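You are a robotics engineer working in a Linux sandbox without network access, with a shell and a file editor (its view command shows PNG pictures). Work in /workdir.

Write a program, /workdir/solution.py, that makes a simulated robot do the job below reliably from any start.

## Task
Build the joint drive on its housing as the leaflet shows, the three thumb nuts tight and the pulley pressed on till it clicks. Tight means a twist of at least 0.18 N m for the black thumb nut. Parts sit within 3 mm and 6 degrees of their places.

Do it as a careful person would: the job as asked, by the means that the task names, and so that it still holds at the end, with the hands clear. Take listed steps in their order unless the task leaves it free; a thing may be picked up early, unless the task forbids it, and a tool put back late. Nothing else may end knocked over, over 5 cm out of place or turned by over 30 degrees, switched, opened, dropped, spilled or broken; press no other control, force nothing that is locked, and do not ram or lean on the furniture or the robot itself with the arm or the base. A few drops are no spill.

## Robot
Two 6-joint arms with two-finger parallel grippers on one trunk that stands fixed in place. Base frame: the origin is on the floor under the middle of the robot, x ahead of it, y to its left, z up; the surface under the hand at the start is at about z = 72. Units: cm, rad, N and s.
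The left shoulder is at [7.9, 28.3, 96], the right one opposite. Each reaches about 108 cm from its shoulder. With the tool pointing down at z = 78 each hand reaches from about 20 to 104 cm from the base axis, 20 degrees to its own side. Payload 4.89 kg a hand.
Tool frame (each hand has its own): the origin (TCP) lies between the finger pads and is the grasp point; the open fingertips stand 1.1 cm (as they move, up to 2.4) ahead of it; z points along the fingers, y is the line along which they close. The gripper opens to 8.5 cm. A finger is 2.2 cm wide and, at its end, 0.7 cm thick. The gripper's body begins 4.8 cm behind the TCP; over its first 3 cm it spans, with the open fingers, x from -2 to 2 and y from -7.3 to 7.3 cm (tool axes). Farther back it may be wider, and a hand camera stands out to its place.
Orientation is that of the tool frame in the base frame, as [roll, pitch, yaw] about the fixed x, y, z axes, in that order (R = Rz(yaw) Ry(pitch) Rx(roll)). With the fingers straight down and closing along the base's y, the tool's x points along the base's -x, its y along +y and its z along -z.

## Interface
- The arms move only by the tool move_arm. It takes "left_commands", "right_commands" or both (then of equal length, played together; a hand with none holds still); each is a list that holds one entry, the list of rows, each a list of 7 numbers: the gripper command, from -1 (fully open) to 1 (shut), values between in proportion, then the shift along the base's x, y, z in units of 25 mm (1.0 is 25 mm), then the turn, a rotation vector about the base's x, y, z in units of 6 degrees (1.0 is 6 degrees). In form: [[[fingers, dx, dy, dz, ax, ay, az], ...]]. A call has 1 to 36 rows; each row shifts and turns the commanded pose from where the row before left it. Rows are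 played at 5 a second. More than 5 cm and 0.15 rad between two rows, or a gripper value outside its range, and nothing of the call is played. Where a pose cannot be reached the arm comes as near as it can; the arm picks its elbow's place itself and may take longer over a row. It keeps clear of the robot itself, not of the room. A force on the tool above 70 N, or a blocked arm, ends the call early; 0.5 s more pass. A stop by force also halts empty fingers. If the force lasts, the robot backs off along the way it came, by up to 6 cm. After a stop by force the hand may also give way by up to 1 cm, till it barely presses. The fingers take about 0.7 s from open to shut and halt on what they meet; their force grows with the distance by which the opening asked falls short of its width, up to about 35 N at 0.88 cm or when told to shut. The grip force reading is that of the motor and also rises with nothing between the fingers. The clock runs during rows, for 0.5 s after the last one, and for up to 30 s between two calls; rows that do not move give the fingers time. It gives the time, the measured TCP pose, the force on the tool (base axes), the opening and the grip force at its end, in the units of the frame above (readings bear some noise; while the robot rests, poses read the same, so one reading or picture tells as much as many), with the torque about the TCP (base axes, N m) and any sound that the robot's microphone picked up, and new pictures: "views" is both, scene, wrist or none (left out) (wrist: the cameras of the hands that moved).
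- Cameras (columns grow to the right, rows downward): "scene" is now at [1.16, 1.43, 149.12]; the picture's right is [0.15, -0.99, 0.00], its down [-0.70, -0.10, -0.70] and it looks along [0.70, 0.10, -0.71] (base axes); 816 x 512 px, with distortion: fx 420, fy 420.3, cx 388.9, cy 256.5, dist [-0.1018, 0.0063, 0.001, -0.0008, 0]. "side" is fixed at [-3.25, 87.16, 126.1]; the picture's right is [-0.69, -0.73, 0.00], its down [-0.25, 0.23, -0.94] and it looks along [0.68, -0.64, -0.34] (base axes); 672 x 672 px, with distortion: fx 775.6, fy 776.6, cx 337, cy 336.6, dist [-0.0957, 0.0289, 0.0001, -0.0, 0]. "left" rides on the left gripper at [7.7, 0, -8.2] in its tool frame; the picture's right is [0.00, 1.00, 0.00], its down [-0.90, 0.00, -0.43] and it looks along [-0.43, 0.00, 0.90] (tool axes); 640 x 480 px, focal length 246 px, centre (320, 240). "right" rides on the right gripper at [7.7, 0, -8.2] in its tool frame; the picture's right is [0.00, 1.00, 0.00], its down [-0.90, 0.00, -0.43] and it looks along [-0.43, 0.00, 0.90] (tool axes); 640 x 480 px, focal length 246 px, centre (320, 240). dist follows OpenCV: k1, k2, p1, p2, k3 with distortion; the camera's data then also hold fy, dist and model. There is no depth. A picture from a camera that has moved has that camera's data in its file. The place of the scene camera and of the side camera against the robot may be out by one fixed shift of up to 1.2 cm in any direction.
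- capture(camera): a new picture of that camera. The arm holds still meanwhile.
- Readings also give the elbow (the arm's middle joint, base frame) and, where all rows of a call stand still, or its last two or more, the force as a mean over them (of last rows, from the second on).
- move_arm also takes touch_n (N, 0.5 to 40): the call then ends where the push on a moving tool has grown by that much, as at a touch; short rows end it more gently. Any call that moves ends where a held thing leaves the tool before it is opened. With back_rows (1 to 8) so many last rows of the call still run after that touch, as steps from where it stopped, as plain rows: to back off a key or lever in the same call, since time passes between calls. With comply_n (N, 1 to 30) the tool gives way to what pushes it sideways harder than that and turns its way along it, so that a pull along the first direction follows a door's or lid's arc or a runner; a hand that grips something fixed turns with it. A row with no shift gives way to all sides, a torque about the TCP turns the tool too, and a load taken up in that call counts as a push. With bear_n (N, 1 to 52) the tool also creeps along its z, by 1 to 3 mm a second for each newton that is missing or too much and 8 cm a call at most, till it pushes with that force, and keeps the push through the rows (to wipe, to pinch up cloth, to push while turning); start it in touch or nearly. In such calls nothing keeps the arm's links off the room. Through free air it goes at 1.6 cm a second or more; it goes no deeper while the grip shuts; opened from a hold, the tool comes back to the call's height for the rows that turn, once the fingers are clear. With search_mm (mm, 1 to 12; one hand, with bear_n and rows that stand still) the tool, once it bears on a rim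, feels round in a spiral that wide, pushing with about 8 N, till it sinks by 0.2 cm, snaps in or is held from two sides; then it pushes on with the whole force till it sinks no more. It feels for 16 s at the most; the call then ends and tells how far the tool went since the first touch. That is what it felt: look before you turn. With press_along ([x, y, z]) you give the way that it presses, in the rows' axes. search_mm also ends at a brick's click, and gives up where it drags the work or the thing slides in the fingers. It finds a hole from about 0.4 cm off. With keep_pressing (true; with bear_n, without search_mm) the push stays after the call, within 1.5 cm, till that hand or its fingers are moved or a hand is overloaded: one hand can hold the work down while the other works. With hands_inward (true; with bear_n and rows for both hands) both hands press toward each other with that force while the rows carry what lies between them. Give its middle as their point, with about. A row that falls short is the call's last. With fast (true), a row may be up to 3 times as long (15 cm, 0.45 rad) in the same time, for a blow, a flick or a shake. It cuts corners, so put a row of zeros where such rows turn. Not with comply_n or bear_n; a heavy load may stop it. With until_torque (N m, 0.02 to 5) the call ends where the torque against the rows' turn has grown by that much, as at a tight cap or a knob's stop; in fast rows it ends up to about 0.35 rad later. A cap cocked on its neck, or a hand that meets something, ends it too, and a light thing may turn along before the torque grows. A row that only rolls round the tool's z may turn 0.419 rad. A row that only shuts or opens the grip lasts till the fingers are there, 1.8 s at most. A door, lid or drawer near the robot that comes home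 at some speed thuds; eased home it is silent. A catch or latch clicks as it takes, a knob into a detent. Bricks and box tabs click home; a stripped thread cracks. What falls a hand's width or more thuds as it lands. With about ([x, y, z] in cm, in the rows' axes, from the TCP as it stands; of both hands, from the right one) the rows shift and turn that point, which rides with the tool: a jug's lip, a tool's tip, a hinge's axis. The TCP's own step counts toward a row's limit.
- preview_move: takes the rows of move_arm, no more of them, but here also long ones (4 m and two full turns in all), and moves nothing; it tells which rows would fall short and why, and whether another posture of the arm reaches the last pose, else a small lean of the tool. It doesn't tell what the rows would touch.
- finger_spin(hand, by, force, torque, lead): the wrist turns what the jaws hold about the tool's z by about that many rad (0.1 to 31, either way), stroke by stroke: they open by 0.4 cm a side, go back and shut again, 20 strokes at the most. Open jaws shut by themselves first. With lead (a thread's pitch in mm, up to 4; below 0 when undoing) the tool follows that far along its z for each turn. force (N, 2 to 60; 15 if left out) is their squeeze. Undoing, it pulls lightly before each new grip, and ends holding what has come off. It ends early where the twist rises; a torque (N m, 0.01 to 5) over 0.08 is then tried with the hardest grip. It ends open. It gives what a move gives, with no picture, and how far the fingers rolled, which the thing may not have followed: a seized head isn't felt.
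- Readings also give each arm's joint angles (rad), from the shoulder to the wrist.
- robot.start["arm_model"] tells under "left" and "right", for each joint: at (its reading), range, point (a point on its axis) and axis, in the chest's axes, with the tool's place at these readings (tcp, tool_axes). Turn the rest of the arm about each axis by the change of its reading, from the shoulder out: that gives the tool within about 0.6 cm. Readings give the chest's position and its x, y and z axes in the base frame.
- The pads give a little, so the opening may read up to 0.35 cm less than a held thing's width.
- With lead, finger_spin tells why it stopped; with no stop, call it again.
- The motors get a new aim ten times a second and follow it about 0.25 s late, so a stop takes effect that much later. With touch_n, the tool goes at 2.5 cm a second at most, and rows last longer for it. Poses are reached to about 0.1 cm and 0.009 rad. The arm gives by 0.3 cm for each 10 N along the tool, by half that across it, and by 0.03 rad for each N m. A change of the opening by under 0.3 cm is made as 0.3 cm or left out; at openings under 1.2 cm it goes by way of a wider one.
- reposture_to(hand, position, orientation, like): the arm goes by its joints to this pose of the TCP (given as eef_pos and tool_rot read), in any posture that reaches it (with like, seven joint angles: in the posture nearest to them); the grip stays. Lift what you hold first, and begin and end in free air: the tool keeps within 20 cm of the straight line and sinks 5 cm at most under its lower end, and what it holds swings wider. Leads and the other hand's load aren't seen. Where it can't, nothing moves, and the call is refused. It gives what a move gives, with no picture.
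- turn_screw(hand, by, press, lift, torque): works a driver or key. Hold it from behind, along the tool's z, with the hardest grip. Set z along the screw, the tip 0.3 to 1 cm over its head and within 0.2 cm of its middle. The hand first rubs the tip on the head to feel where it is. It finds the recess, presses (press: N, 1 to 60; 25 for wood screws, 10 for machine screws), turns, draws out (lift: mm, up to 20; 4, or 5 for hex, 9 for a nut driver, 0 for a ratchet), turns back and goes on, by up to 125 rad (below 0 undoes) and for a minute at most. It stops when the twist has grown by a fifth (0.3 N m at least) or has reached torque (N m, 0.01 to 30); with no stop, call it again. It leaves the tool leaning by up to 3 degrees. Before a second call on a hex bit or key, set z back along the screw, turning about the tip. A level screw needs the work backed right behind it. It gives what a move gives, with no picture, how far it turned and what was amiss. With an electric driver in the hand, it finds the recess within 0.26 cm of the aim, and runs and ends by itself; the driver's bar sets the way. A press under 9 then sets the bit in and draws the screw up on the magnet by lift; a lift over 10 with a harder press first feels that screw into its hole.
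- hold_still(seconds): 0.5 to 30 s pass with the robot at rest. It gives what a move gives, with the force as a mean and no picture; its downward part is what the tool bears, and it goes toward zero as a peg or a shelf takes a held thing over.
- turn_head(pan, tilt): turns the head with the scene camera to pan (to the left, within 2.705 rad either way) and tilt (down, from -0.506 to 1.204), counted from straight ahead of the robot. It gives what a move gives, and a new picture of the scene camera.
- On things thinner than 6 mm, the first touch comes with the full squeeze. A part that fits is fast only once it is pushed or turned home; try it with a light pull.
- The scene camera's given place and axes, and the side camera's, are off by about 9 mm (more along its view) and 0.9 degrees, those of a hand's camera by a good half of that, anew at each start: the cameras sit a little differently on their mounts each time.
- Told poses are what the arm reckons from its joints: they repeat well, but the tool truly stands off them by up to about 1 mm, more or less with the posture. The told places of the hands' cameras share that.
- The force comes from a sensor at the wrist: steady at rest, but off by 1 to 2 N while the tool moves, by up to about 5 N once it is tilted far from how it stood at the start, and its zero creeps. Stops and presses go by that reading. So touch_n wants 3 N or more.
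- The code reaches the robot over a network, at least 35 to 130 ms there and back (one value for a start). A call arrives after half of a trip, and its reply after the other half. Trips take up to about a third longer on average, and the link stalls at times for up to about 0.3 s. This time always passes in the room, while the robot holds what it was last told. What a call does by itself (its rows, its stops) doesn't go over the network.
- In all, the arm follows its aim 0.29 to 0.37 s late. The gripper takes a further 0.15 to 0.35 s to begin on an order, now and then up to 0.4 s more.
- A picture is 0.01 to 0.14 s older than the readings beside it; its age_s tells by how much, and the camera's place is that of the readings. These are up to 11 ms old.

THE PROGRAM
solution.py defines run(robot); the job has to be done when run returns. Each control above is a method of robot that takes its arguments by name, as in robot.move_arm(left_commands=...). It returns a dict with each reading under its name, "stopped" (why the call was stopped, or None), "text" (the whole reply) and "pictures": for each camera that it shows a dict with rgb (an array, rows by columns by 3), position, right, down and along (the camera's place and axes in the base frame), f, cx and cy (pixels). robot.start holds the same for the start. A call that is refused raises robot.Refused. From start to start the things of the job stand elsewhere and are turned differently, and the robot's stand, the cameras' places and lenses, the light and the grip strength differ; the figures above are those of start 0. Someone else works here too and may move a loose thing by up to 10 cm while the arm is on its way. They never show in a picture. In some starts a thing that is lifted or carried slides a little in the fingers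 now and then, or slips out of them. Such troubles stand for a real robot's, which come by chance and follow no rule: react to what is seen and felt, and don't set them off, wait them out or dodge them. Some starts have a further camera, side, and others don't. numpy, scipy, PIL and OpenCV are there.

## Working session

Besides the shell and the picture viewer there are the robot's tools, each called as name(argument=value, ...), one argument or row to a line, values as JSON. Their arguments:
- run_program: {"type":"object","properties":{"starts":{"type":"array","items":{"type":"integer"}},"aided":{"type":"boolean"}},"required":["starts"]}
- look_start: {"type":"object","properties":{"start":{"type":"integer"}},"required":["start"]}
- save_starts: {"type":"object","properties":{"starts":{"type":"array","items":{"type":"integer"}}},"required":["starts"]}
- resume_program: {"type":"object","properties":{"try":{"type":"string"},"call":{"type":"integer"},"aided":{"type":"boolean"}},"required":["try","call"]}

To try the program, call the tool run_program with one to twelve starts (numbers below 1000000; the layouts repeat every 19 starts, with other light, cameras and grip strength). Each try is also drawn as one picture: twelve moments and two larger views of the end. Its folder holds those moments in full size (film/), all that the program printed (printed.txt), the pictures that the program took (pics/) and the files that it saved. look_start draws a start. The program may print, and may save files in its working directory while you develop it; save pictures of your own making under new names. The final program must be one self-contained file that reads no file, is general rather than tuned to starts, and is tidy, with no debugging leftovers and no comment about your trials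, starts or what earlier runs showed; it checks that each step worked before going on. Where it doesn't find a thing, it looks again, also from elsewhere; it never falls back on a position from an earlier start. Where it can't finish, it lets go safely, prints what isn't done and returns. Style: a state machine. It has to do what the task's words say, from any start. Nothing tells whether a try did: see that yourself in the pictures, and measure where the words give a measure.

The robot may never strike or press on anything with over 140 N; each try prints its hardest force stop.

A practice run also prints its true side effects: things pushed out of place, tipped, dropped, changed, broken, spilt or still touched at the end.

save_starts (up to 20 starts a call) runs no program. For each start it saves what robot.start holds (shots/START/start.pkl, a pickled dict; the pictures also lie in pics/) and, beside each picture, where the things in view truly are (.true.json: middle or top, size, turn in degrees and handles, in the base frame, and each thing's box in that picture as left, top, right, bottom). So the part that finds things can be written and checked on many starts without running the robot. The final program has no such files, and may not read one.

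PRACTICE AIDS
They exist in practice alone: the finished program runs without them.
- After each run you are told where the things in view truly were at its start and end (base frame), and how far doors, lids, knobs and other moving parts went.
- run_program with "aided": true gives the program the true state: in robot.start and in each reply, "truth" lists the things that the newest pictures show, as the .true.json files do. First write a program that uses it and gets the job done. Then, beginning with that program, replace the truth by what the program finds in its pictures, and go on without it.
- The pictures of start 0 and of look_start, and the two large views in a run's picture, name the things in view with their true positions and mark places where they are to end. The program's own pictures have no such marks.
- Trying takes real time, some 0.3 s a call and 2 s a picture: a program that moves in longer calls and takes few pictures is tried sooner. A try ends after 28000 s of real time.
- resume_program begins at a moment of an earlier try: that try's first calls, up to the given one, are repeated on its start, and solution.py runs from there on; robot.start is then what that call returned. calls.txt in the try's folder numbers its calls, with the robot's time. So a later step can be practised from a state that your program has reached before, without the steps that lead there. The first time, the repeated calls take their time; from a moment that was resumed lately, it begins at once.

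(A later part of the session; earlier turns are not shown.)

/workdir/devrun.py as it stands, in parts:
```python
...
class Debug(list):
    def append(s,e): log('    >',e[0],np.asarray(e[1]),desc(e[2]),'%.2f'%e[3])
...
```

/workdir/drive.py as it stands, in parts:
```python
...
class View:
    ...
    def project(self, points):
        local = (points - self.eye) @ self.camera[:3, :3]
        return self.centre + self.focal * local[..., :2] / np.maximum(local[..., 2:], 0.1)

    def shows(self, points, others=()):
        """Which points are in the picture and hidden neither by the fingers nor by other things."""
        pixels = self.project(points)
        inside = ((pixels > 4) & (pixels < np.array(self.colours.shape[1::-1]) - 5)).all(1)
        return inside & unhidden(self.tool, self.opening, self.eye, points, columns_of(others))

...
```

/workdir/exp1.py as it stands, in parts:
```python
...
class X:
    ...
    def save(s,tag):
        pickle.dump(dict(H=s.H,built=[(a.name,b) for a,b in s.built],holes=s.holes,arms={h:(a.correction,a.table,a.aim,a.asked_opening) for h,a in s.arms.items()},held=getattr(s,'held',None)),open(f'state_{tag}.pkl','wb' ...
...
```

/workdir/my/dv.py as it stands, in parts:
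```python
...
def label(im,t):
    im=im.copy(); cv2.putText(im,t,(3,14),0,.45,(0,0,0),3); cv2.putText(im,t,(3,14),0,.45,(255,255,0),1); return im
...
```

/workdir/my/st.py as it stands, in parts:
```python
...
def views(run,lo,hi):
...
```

run_program(
  starts=[0,3,19,20,23,38,39,43],
  aided=true,
)

```text
start 0: the program ran to its end; ended at 352 s after 181 calls; force stops 0; side effects: none; picture: runs/023_start0/film.png
truly, at the start (base frame, cm): drive housing middle [80.3, 8.4, 76.6], turned 123.0 degrees; brass cam middle [93.2, 16.6, 72.5], turned 74.0 degrees; ball bearing middle [70.6, -30.3, 72.5], turned -66.0 degrees; orange lobed disc middle [80.4, -9.9, 73.1], turned 87.0 degrees; steel pin middle [97.7, 10.6, 73.2], turned 93.0 degrees; steel pin middle [68.6, 18.7, 73.2], turned 86.0 degrees; steel pin middle [63.3, 7.7, 73.2], turned -54.0 degrees; steel pin middle [69.6, 36.2, 73.2], turned 62.0 degrees; steel pin middle [67.8, 40.1, 73.2], turned -109.0 degrees; steel pin middle [89.6, 20.0, 73.2], turned 152.0 degrees; steel pin middle [93.5, 13.3, 73.2], turned 73.0 degrees; blue output flange middle [94.7, -20.3, 74.1], turned 49.0 degrees; white cover middle [92.3, 33.0, 72.9], turned -118.0 degrees; black thumb nut middle [92.0, 6.8, 73.0], turned -7.0 degrees; black thumb nut middle [76.6, -17.1, 73.0], turned 0.0 degrees; black thumb nut middle [71.8, -4.7, 73.0], turned -33.0 degrees
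truly, at the end (base frame, cm): drive housing middle [80.3, 8.4, 76.6], turned 123.0 degrees; brass cam middle [69.5, 0.4, 72.5], turned 151.0 degrees; ball bearing middle [74.3, -20.9, 72.5], turned -74.0 degrees; orange lobed disc middle [66.4, 8.5, 73.1], turned 79.0 degrees; steel pin middle [97.7, 10.6, 73.2], turned 93.0 degrees; steel pin middle [68.6, 18.7, 73.2], turned 86.0 degrees; steel pin middle [61.7, 7.4, 72.5], turned -82.0 degrees; steel pin middle [68.6, 20.9, 72.5], turned 113.0 degrees; steel pin middle [67.8, 40.1, 73.2], turned -109.0 degrees; steel pin middle [89.6, 20.0, 73.2], turned 152.0 degrees; steel pin middle [75.5, -2.7, 72.5], turned 44.0 degrees; blue output flange middle [68.1, -15.5, 75.0], turned 73.0 degrees; white cover middle [92.3, 32.9, 72.9], turned -118.0 degrees; black thumb nut middle [78.7, -9.1, 73.0], turned -1.0 degrees; black thumb nut middle [69.8, -8.6, 73.0], turned -1.0 degrees; black thumb nut middle [71.8, -4.7, 73.0], turned -33.0 degrees
t 352.0 real 529 calls 181 | setback: something near the nut has moved | drop nut h3 ('tilt', 0, 'z', [72.0, 74.0], 'off 6') | drop nut h6 ('tilt', 0, 'z', [72.0, 74.0], 'off 3') | drop cam h8 ('tilt', 0, 'z', [72.0, 73.0], 'off 2') | drop bearing h8 ('tilt', 0, 'z', [72.0, 73.0], 'off 6') | drop pulley h5 None | drop flange h3 ('tilt', 16, 'z', [71.9, 78.1], 'off 6') | drop disc h10 ('tilt', 180, 'z', [72.0, 74.2], 'off 4') | drop pin h10 ('tilt', 90, 'z', [71.9, 73.1], 'off 2') | drop pin h9 ('tilt', 90, 'z', [71.9, 73.1], 'off 3')

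start 3: the program ran to its end; ended at 356 s after 193 calls; force stops 0; side effects: none; picture: runs/023_start3/film.png
truly, at the start (base frame, cm): drive housing middle [70.1, -7.2, 76.6], turned 85.0 degrees; brass cam middle [99.5, -24.9, 72.5], turned 46.0 degrees; ball bearing middle [90.5, -21.1, 72.5], turned -32.0 degrees; orange lobed disc middle [80.4, -27.5, 73.1], turned 158.0 degrees; steel pin middle [64.5, 22.0, 73.2], turned -23.0 degrees; steel pin middle [93.2, 29.5, 73.2], turned -156.0 degrees; steel pin middle [81.5, 25.3, 73.2], turned -160.0 degrees; steel pin middle [81.3, 5.3, 73.2], turned -64.0 degrees; steel pin middle [88.4, -6.7, 73.2], turned -133.0 degrees; steel pin middle [71.1, 5.3, 73.2], turned -144.0 degrees; steel pin middle [64.4, 15.9, 73.2], turned 75.0 degrees; blue output flange middle [105.3, -37.5, 74.1], turned -59.0 degrees; white cover middle [92.7, 15.8, 72.9], turned -22.0 degrees; black thumb nut middle [96.6, -19.2, 73.0], turned 69.0 degrees; black thumb nut middle [92.2, -2.1, 73.0], turned 34.0 degrees; black thumb nut middle [70.3, -19.0, 73.0], turned 123.0 degrees
truly, at the end (base frame, cm): 
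t 355.8 real 532 calls 193 | drop nut h9 ('tilt', 180, 'z', [72.0, 74.0], 'off 6') | drop nut h3 ('tilt', 180, 'z', [72.0, 74.0], 'off 7') | drop nut h3 ('tilt', 0, 'z', [72.0, 74.0], 'off 4') | drop cam h3 ('tilt', 0, 'z', [72.0, 73.0], 'off 6') | drop bearing h3 ('tilt', 0, 'z', [75.3, 76.3], 'off 13') | drop pulley h8 None | drop flange h10 ('tilt', 0, 'z', [72.0, 76.2], 'off 42') | drop pin h5 ('tilt', 0, 'z', [72.0, 74.4], 'off 4') | setback: something near the pin has moved | setback: not found: nut

start 19: the program ran to its end; ended at 308 s after 161 calls; force stops 0; side effects: none; picture: runs/023_start19/film.png
truly, at the start (base frame, cm): drive housing middle [80.3, 8.4, 76.6], turned 123.0 degrees; brass cam middle [93.2, 16.6, 72.5], turned 74.0 degrees; ball bearing middle [70.6, -30.3, 72.5], turned -66.0 degrees; orange lobed disc middle [80.4, -9.9, 73.1], turned 87.0 degrees; steel pin middle [97.7, 10.6, 73.2], turned 93.0 degrees; steel pin middle [68.6, 18.7, 73.2], turned 86.0 degrees; steel pin middle [63.3, 7.7, 73.2], turned -54.0 degrees; steel pin middle [69.6, 36.2, 73.2], turned 62.0 degrees; steel pin middle [67.8, 40.1, 73.2], turned -109.0 degrees; steel pin middle [89.6, 20.0, 73.2], turned 152.0 degrees; steel pin middle [93.5, 13.3, 73.2], turned 73.0 degrees; blue output flange middle [94.7, -20.3, 74.1], turned 49.0 degrees; white cover middle [92.3, 33.0, 72.9], turned -118.0 degrees; black thumb nut middle [92.0, 6.8, 73.0], turned -7.0 degrees; black thumb nut middle [76.6, -17.1, 73.0], turned 0.0 degrees; black thumb nut middle [71.8, -4.7, 73.0], turned -33.0 degrees
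truly, at the end (base frame, cm): drive housing middle [80.3, 8.4, 76.6], turned 123.0 degrees; brass cam middle [70.4, 7.0, 72.5], turned 159.0 degrees; ball bearing middle [66.4, -15.8, 72.5], turned -74.0 degrees; orange lobed disc middle [69.9, -9.8, 74.1], turned 62.0 degrees; steel pin middle [77.4, 2.4, 72.5], turned 4.0 degrees; steel pin middle [68.6, 18.7, 73.2], turned 86.0 degrees; steel pin middle [63.3, 7.7, 73.2], turned -54.0 degrees; steel pin middle [69.6, 36.2, 73.2], turned 62.0 degrees; steel pin middle [67.8, 40.1, 73.2], turned -109.0 degrees; steel pin middle [64.4, 15.6, 72.5], turned 101.0 degrees; steel pin middle [93.5, 13.3, 73.2], turned 73.0 degrees; blue output flange middle [67.4, 4.3, 74.6], turned 68.0 degrees; white cover middle [92.4, 33.1, 72.9], turned -118.0 degrees; black thumb nut middle [67.4, -6.7, 73.0], turned -18.0 degrees; black thumb nut middle [72.1, -7.0, 73.2], turned -138.0 degrees; black thumb nut middle [71.7, -4.6, 73.0], turned -36.0 degrees
t 308.4 real 451 calls 161 | drop nut h3 ('tilt', 90, 'z', [71.5, 74.9], 'off 8') | drop nut h3 ('tilt', 0, 'z', [72.0, 74.0], 'off 8') | drop cam h3 ('tilt', 0, 'z', [72.0, 73.0], 'off 6') | drop bearing h8 ('tilt', 0, 'z', [72.0, 73.0], 'off 5') | drop pulley h3 None | drop flange h8 ('tilt', 9, 'z', [71.8, 77.4], 'off 3') | drop disc h10 ('tilt', 150, 'z', [71.4, 76.8], 'off 9') | drop pin h7 ('tilt', 90, 'z', [72.0, 73.1], 'off 3') | drop pin h7 ('tilt', 90, 'z', [71.8, 73.2], 'off 8')

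start 20: the program ran to its end; ended at 422 s after 225 calls; force stops 0; side effects: none; picture: runs/023_start20/film.png
truly, at the start (base frame, cm): drive housing middle [76.9, -1.6, 76.6], turned 38.0 degrees; brass cam middle [83.3, -34.8, 72.5], turned -82.0 degrees; ball bearing middle [86.8, -26.1, 72.5], turned -133.0 degrees; orange lobed disc middle [68.1, -24.7, 73.1], turned -106.0 degrees; steel pin middle [57.3, -14.4, 73.2], turned 21.0 degrees; steel pin middle [90.4, 5.1, 73.2], turned 107.0 degrees; steel pin middle [88.7, -7.8, 73.2], turned 138.0 degrees; steel pin middle [73.5, -12.4, 73.2], turned -82.0 degrees; steel pin middle [64.6, -7.1, 73.2], turned 102.0 degrees; steel pin middle [72.2, 20.2, 73.2], turned 92.0 degrees; steel pin middle [71.9, -17.9, 73.2], turned -143.0 degrees; blue output flange middle [63.6, -37.2, 74.1], turned 178.0 degrees; white cover middle [84.5, 21.8, 72.9], turned 29.0 degrees; black thumb nut middle [55.2, -30.7, 73.0], turned -104.0 degrees; black thumb nut middle [59.3, -44.1, 73.0], turned 80.0 degrees; black thumb nut middle [88.9, -20.1, 73.0], turned -12.0 degrees
truly, at the end (base frame, cm): drive housing middle [76.9, -1.6, 76.6], turned 38.0 degrees; brass cam middle [62.6, -17.0, 72.5], turned 166.0 degrees; ball bearing middle [53.5, -9.6, 72.5], turned -125.0 degrees; orange lobed disc middle [69.4, -25.8, 73.1], turned -122.0 degrees; steel pin middle [57.3, -14.4, 73.2], turned 21.0 degrees; steel pin middle [90.4, 5.1, 73.2], turned 107.0 degrees; steel pin middle [88.7, -7.8, 73.2], turned 138.0 degrees; steel pin middle [73.5, -12.4, 73.2], turned -82.0 degrees; steel pin middle [64.6, -7.1, 73.2], turned 102.0 degrees; steel pin middle [87.5, 11.7, 72.5], turned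 -4.0 degrees; steel pin middle [65.5, -25.7, 72.5], turned -1.0 degrees; blue output flange middle [63.6, -37.2, 74.1], turned 178.0 degrees; white cover middle [79.8, 24.4, 72.9], turned 27.0 degrees; black thumb nut middle [63.7, -25.4, 73.1], turned 62.0 degrees; black thumb nut middle [60.1, -23.5, 73.0], turned 113.0 degrees; black thumb nut middle [72.7, -16.2, 73.0], turned -4.0 degrees
t 421.6 real 647 calls 225 | drop nut h5 ('tilt', 59, 'z', [71.1, 75.2], 'off 7') | drop nut h3 ('tilt', 0, 'z', [72.0, 74.0], 'off 6') | drop nut h8 ('tilt', 0, 'z', [72.0, 74.0], 'off 4') | drop cam h8 ('tilt', 180, 'z', [72.0, 73.0], 'off 1') | drop bearing h8 ('tilt', 0, 'z', [72.0, 73.0], 'off 5') | drop pulley h8 None | setback: something near the flange has moved | setback: not found: nut | drop disc h5 ('tilt', 23, 'z', [71.4, 77.3], 'off 5') | setback: the cover isn't where it was | setback: not found: disc, nut | drop pin h3 ('tilt', 90, 'z', [71.9, 73.1], 'off 14') | drop pin h3 ('tilt', 90, 'z', [71.8, 73.2], 'off 5')

start 23: the program ran to its end; ended at 428 s after 223 calls; force stops 0; side effects: none; picture: runs/023_start23/film.png
truly, at the start (base frame, cm): drive housing middle [81.7, 5.5, 76.6], turned -88.0 degrees; brass cam middle [78.5, 15.5, 72.5], turned -52.0 degrees; ball bearing middle [68.5, 23.8, 72.5], turned -5.0 degrees; orange lobed disc middle [94.0, -17.9, 73.1], turned 141.0 degrees; steel pin middle [70.3, 16.1, 73.2], turned 164.0 degrees; steel pin middle [73.9, 16.6, 73.2], turned 64.0 degrees; steel pin middle [96.8, 25.0, 73.2], turned 118.0 degrees; steel pin middle [63.7, 5.9, 73.2], turned -4.0 degrees; steel pin middle [74.1, 19.4, 73.2], turned -71.0 degrees; steel pin middle [65.8, 31.0, 73.2], turned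 -33.0 degrees; steel pin middle [66.5, 19.3, 73.2], turned 93.0 degrees; blue output flange middle [77.9, -9.5, 74.1], turned 20.0 degrees; white cover middle [86.3, 45.8, 72.9], turned 2.0 degrees; black thumb nut middle [84.0, 17.9, 73.0], turned -79.0 degrees; black thumb nut middle [97.1, -5.7, 73.0], turned -7.0 degrees; black thumb nut middle [91.5, 21.9, 73.0], turned -146.0 degrees
truly, at the end (base frame, cm): drive housing middle [81.7, 5.5, 76.6], turned -88.0 degrees; brass cam middle [63.7, 14.0, 72.5], turned -27.0 degrees; ball bearing middle [71.5, -12.0, 72.5], turned -29.0 degrees; orange lobed disc middle [75.1, -4.6, 73.6], turned 165.0 degrees; steel pin middle [74.2, 19.1, 72.5], turned -146.0 degrees; steel pin middle [73.9, 16.6, 73.2], turned 64.0 degrees; steel pin middle [96.8, 25.0, 73.2], turned 118.0 degrees; steel pin middle [64.3, 7.3, 72.5], turned -25.0 degrees; steel pin middle [76.0, 20.4, 72.5], turned -61.0 degrees; steel pin middle [65.8, 31.0, 73.2], turned -33.0 degrees; steel pin middle [66.5, 19.3, 73.2], turned 93.0 degrees; blue output flange middle [69.6, -5.7, 74.1], turned 25.0 degrees; white cover middle [86.3, 45.8, 72.9], turned 2.0 degrees; black thumb nut middle [71.9, 6.0, 73.2], turned 1.0 degrees; black thumb nut middle [62.5, -11.7, 73.2], turned 176.0 degrees; black thumb nut middle [65.3, -5.2, 73.1], turned 134.0 degrees
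t 428.3 real 612 calls 223 | drop nut h5 ('tilt', 90, 'z', [71.5, 74.9], 'off 8') | drop nut h5 ('tilt', 61, 'z', [71.1, 75.1], 'off 5') | drop nut h8 ('tilt', 90, 'z', [71.5, 74.9], 'off 10') | drop cam h7 ('tilt', 0, 'z', [72.0, 73.0], 'off 3') | drop bearing h10 ('tilt', 0, 'z', [72.0, 73.0], 'off 4') | drop pulley h8 None | setback: the flange isn't where it was | setback: not found: nut | drop disc h5 ('tilt', 8, 'z', [71.8, 75.4], 'off 4') | drop pin h9 ('tilt', 0, 'z', [72.0, 74.4], 'off 5') | setback: the pin isn't where it was | setback: not found: flange, nut

start 38: the program ran to its end; ended at 374 s after 197 calls; force stops 0; side effects: none; picture: runs/023_start38/film.png
truly, at the start (base frame, cm): drive housing middle [80.3, 8.4, 76.6], turned 123.0 degrees; brass cam middle [93.2, 16.6, 72.5], turned 74.0 degrees; ball bearing middle [70.6, -30.3, 72.5], turned -66.0 degrees; orange lobed disc middle [80.4, -9.9, 73.1], turned 87.0 degrees; steel pin middle [97.7, 10.6, 73.2], turned 93.0 degrees; steel pin middle [68.6, 18.7, 73.2], turned 86.0 degrees; steel pin middle [63.3, 7.7, 73.2], turned -54.0 degrees; steel pin middle [69.6, 36.2, 73.2], turned 62.0 degrees; steel pin middle [67.8, 40.1, 73.2], turned -109.0 degrees; steel pin middle [89.6, 20.0, 73.2], turned 152.0 degrees; steel pin middle [93.5, 13.3, 73.2], turned 73.0 degrees; blue output flange middle [94.7, -20.3, 74.1], turned 49.0 degrees; white cover middle [92.3, 33.0, 72.9], turned -118.0 degrees; black thumb nut middle [92.0, 6.8, 73.0], turned -7.0 degrees; black thumb nut middle [76.6, -17.1, 73.0], turned 0.0 degrees; black thumb nut middle [71.8, -4.7, 73.0], turned -33.0 degrees
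truly, at the end (base frame, cm): drive housing middle [80.3, 8.4, 76.6], turned 123.0 degrees; brass cam middle [77.7, -2.9, 72.5], turned 152.0 degrees; ball bearing middle [71.2, -23.2, 72.5], turned -70.0 degrees; orange lobed disc middle [64.0, 17.9, 73.1], turned 30.0 degrees; steel pin middle [97.7, 10.6, 73.2], turned 93.0 degrees; steel pin middle [71.8, 21.9, 72.5], turned 64.0 degrees; steel pin middle [63.3, 7.7, 73.2], turned -54.0 degrees; steel pin middle [69.6, 36.2, 73.2], turned 62.0 degrees; steel pin middle [67.8, 40.1, 73.2], turned -109.0 degrees; steel pin middle [71.6, 12.1, 72.5], turned -47.0 degrees; steel pin middle [93.5, 13.3, 73.2], turned 73.0 degrees; blue output flange middle [73.4, -13.6, 74.1], turned 67.0 degrees; white cover middle [92.3, 33.1, 72.9], turned -118.0 degrees; black thumb nut middle [66.0, 7.4, 73.0], turned 2.0 degrees; black thumb nut middle [73.8, -6.7, 73.2], turned 79.0 degrees; black thumb nut middle [19.3, -7.8, 5.6], turned -5.0 degrees
t 373.4 real 633 calls 197 | drop nut h5 ('tilt', 90, 'z', [71.5, 74.9], 'off 8') | drop nut h5 ('tilt', 0, 'z', [72.0, 74.0], 'off 6') | drop nut h9 ('tilt', 90, 'z', [71.5, 74.9], 'off 7') | drop cam h3 ('tilt', 0, 'z', [72.0, 73.0], 'off 8') | drop bearing h3 ('tilt', 0, 'z', [72.0, 73.0], 'off 4') | drop pulley h6 None | drop flange h3 ('tilt', 0, 'z', [72.0, 76.2], 'off 4') | drop disc h10 ('tilt', 180, 'z', [72.0, 74.2], 'off 7') | setback: the pin isn't where it was | setback: not found: disc, nut | drop pin h5 ('tilt', 90, 'z', [71.8, 73.2], 'off 2')

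start 39: the program ran to its end; ended at 411 s after 205 calls; force stops 0; side effects: none; picture: runs/023_start39/film.png
truly, at the start (base frame, cm): drive housing middle [76.9, -1.6, 76.6], turned 38.0 degrees; brass cam middle [83.3, -34.8, 72.5], turned -82.0 degrees; ball bearing middle [86.8, -26.1, 72.5], turned -133.0 degrees; orange lobed disc middle [68.1, -24.7, 73.1], turned -106.0 degrees; steel pin middle [57.3, -14.4, 73.2], turned 21.0 degrees; steel pin middle [90.4, 5.1, 73.2], turned 107.0 degrees; steel pin middle [88.7, -7.8, 73.2], turned 138.0 degrees; steel pin middle [73.5, -12.4, 73.2], turned -82.0 degrees; steel pin middle [64.6, -7.1, 73.2], turned 102.0 degrees; steel pin middle [72.2, 20.2, 73.2], turned 92.0 degrees; steel pin middle [71.9, -17.9, 73.2], turned -143.0 degrees; blue output flange middle [63.6, -37.2, 74.1], turned 178.0 degrees; white cover middle [84.5, 21.8, 72.9], turned 29.0 degrees; black thumb nut middle [55.2, -30.7, 73.0], turned -104.0 degrees; black thumb nut middle [59.3, -44.1, 73.0], turned 80.0 degrees; black thumb nut middle [88.9, -20.1, 73.0], turned -12.0 degrees
truly, at the end (base frame, cm): drive housing middle [76.9, -1.6, 76.6], turned 38.0 degrees; brass cam middle [66.3, -16.1, 73.0], turned -141.0 degrees; ball bearing middle [55.9, 1.4, 72.5], turned -118.0 degrees; orange lobed disc middle [60.9, 0.8, 73.6], turned -28.0 degrees; steel pin middle [57.3, -14.4, 73.2], turned 21.0 degrees; steel pin middle [90.4, 5.1, 73.2], turned 107.0 degrees; steel pin middle [57.2, -2.2, 72.5], turned -138.0 degrees; steel pin middle [73.5, -12.4, 73.2], turned -82.0 degrees; steel pin middle [64.6, -7.1, 73.2], turned 102.0 degrees; steel pin middle [72.2, 20.2, 73.2], turned 92.0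 degrees; steel pin middle [60.0, -12.7, 72.5], turned -125.0 degrees; blue output flange middle [62.1, -18.6, 74.1], turned -149.0 degrees; white cover middle [77.7, 12.3, 72.9], turned 46.0 degrees; black thumb nut middle [56.6, -16.3, 73.0], turned -116.0 degrees; black thumb nut middle [54.8, -2.7, 73.0], turned 129.0 degrees; black thumb nut middle [66.9, -18.8, 73.0], turned 3.0 degrees
t 410.9 real 590 calls 205 | drop nut h3 ('tilt', 0, 'z', [72.0, 74.0], 'off 4') | drop nut h3 ('tilt', 0, 'z', [72.0, 74.0], 'off 5') | drop nut h8 ('tilt', 0, 'z', [72.0, 74.0], 'off 6') | drop cam h3 ('tilt', 90, 'z', [71.9, 74.1], 'off 4') | drop bearing h8 ('tilt', 0, 'z', [72.0, 73.0], 'off 6') | setback: the pulley isn't between the fingers | setback: not found: pin | drop flange h3 ('tilt', 0, 'z', [72.0, 76.2], 'off 3') | drop disc h10 ('tilt', 8, 'z', [71.9, 75.3], 'off 4') | drop cover h9 ('tilt', 0, 'z', [72.0, 73.7], 'off 2') | drop pin h5 ('tilt', 90, 'z', [71.9, 73.1], 'off 4') | drop pin h5 ('tilt', 90, 'z', [71.9, 73.1], 'off 5')

start 43: the program ran to its end; ended at 347 s after 183 calls; force stops 0; side effects: none; picture: runs/023_start43/film.png
truly, at the start (base frame, cm): drive housing middle [74.9, 10.0, 76.6], turned -90.0 degrees; brass cam middle [54.3, -18.4, 72.5], turned 40.0 degrees; ball bearing middle [81.3, -2.2, 72.5], turned 94.0 degrees; orange lobed disc middle [90.3, 17.0, 73.1], turned 114.0 degrees; steel pin middle [67.8, 43.7, 73.2], turned 86.0 degrees; steel pin middle [87.8, 25.1, 73.2], turned 92.0 degrees; steel pin middle [76.2, 0.0, 73.2], turned -139.0 degrees; steel pin middle [65.3, 15.8, 73.2], turned 172.0 degrees; steel pin middle [73.6, 26.3, 73.2], turned -117.0 degrees; steel pin middle [70.0, 18.6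, 73.2], turned 36.0 degrees; steel pin middle [79.0, 26.5, 73.2], turned 71.0 degrees; blue output flange middle [84.9, -19.0, 74.1], turned 47.0 degrees; white cover middle [80.5, 36.4, 72.9], turned -74.0 degrees; black thumb nut middle [64.5, -3.3, 73.0], turned -82.0 degrees; black thumb nut middle [89.2, 6.3, 73.0], turned 83.0 degrees; black thumb nut middle [73.7, -32.8, 73.0], turned -26.0 degrees
truly, at the end (base frame, cm): drive housing middle [74.9, 10.0, 76.6], turned -90.0 degrees; brass cam middle [52.8, -19.8, 72.5], turned 14.0 degrees; ball bearing middle [73.7, -12.6, 72.5], turned 92.0 degrees; orange lobed disc middle [69.4, -12.5, 73.7], turned 77.0 degrees; steel pin middle [67.8, 43.7, 73.2], turned 86.0 degrees; steel pin middle [67.1, 22.4, 72.5], turned -3.0 degrees; steel pin middle [78.1, -0.4, 72.5], turned 26.0 degrees; steel pin middle [65.3, 15.8, 73.2], turned 172.0 degrees; steel pin middle [73.6, 26.3, 73.2], turned -117.0 degrees; steel pin middle [70.0, 18.6, 73.2], turned 36.0 degrees; steel pin middle [79.0, 26.5, 73.2], turned 71.0 degrees; blue output flange middle [61.8, -9.8, 74.1], turned 85.0 degrees; white cover middle [80.5, 36.3, 72.9], turned -74.0 degrees; black thumb nut middle [74.1, -2.8, 73.0], turned -96.0 degrees; black thumb nut middle [89.2, 6.3, 73.0], turned 83.0 degrees; black thumb nut middle [62.0, -17.9, 73.2], turned 92.0 degrees
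t 347.0 real 524 calls 183 | setback: the nut isn't between the fingers | drop nut h3 ('tilt', 90, 'z', [71.5, 74.9], 'off 6') | drop nut h9 ('tilt', 0, 'z', [72.0, 74.0], 'off 3') | drop cam h3 ('tilt', 0, 'z', [72.0, 73.0], 'off 9') | drop bearing h8 ('tilt', 0, 'z', [72.0, 73.0], 'off 4') | drop pulley h9 ('tilt', 0, 'z', [72.0, 73.6], 'off 5') | drop flange h8 ('tilt', 0, 'z', [72.0, 76.2], 'off 4') | drop disc h5 ('tilt', 10, 'z', [71.7, 75.6], 'off 7') | drop pin h9 ('tilt', 90, 'z', [71.9, 73.1], 'off 7') | drop pin h3 ('tilt', 0, 'z', [72.0, 74.4], 'off 6')
```

```bash
cd /workdir && cat > my/dr.py <<'E'
from st import *
import ast,re
def final(run):
    fs=sorted(glob.glob(f'runs/{run}/*_survey_*.vw'))[-8:]
    b,V=views(run,int(os.path.basename(fs[0])[:4]),9999)
    T={}
    for v in V:
        for t in v.meta['truth']: T[(t['name'],*np.round(t['centre'][:2]))]=t
    return b,V,list(T.values())
RUNS=[f'023_start{s}' for s in (0,3,19,20,23,38,39,43)]
if __name__=='__main__':
  ims=[]
  for run in RUNS:
    b,V,T=final(run)
    for t in T:
        if t['tilt']>20 and t['name'] in('black thumb nut','brass cam') and t['centre'][2]>70:
            p=np.array(t['centre']); W=sorted([v for v in V if v.shows(p[None])[0]],key=lambda v:np.linalg.norm(v.eye-p))[:3]
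            for v in W:
                px=v.project(p); half=3*v.focal/np.linalg.norm(v.eye-p); size=160; k=size/2/half
                M=np.array([[k,0,size/2-k*px[0]],[0,k,size/2-k*px[1]]])
                ims.append(label(gam(np.clip(cv2.warpAffine(v.rgb,M,(size,size),flags=cv2.INTER_CUBIC),0,255),.75).copy(),f"{run[-2:]} t{t['tilt']} y{t['yaw']:.0f}"))
            ims+=[ims[0]*0]*(3-len(W))
  while len(ims)%9: ims.append(ims[0]*0)
  Image.fromarray(np.vstack([np.hstack(ims[i:i+9]) for i in range(0,len(ims),9)])).save('my/lp.png')
E
cd my && cd .. && PYTHONPATH=my python my/dr.py
```

```text
Traceback (most recent call last):
  File "/workdir/my/dr.py", line 1, in <module>
    from st import *
  File "/workdir/my/st.py", line 1, in <module>
    from dv import *
  File "/workdir/my/dv.py", line 2, in <module>
    from drive import *
  File "/workdir/drive.py", line 6, in <module>
    import cv2
ModuleNotFoundError: No module named 'cv2'
```

View /workdir/my/lp.png

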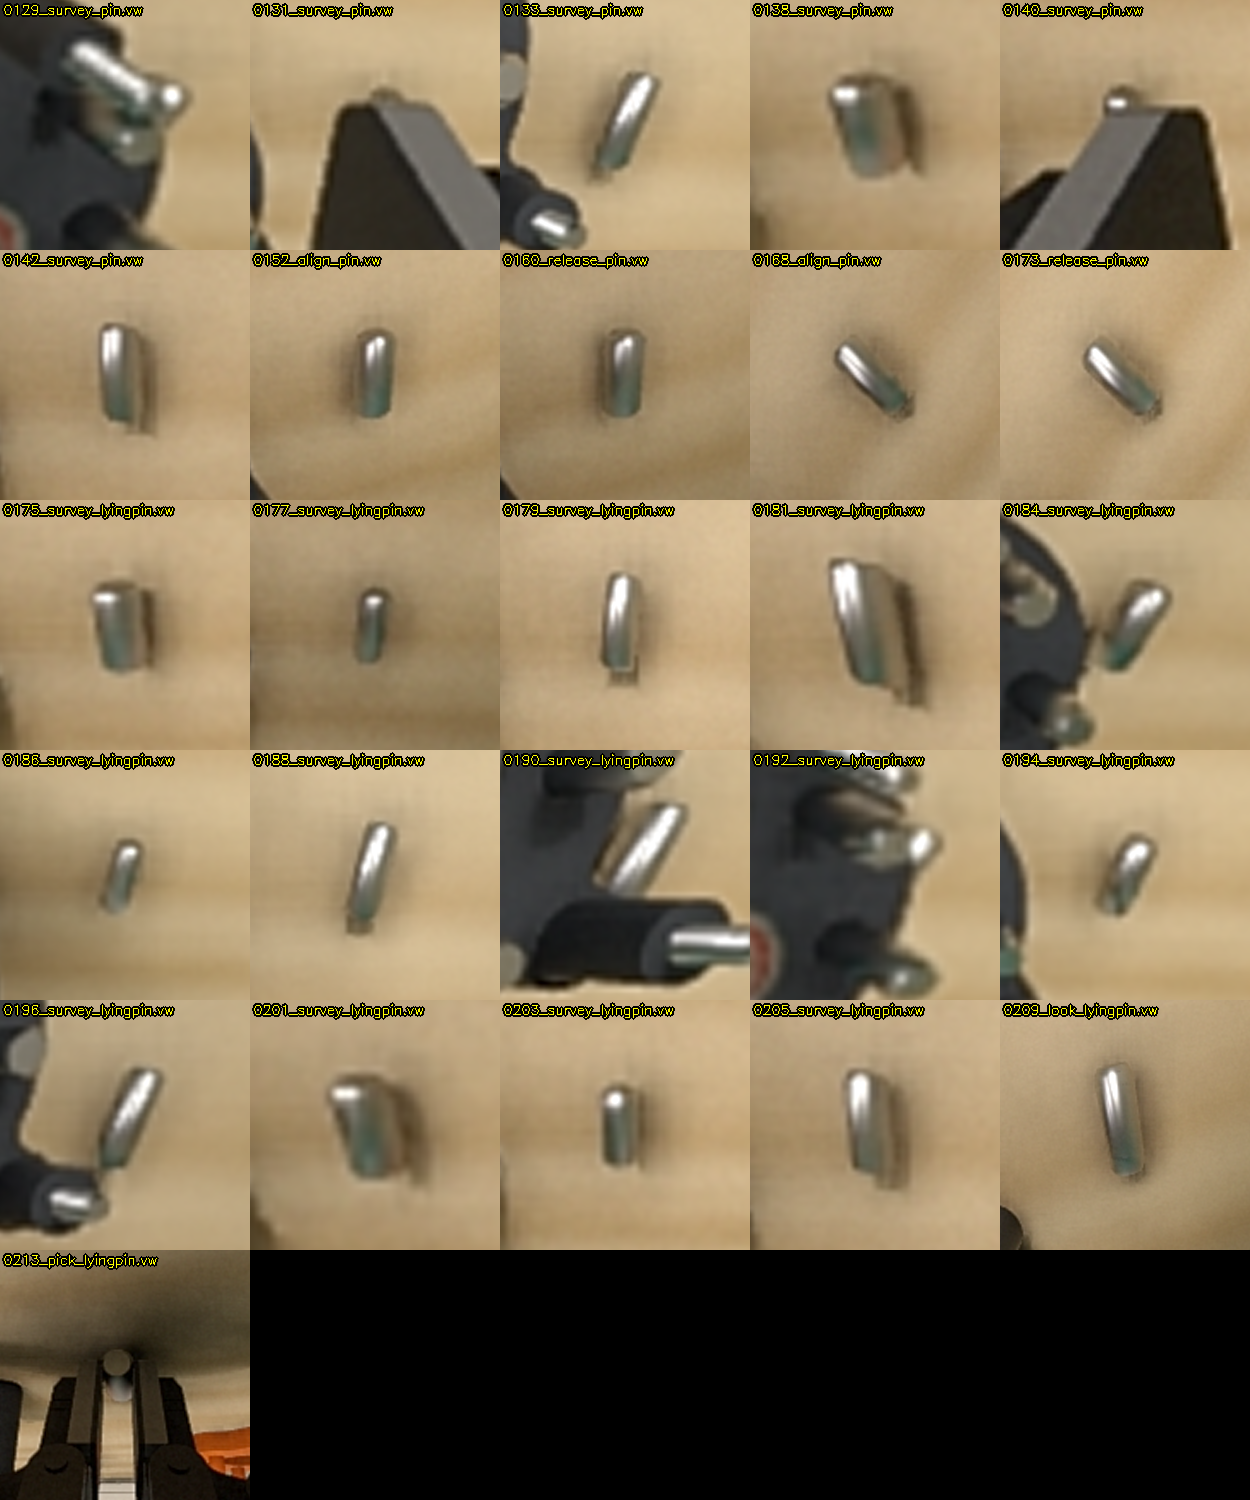

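```bash
cd /workdir && python my/dr.py
```

```text
(no output)
```

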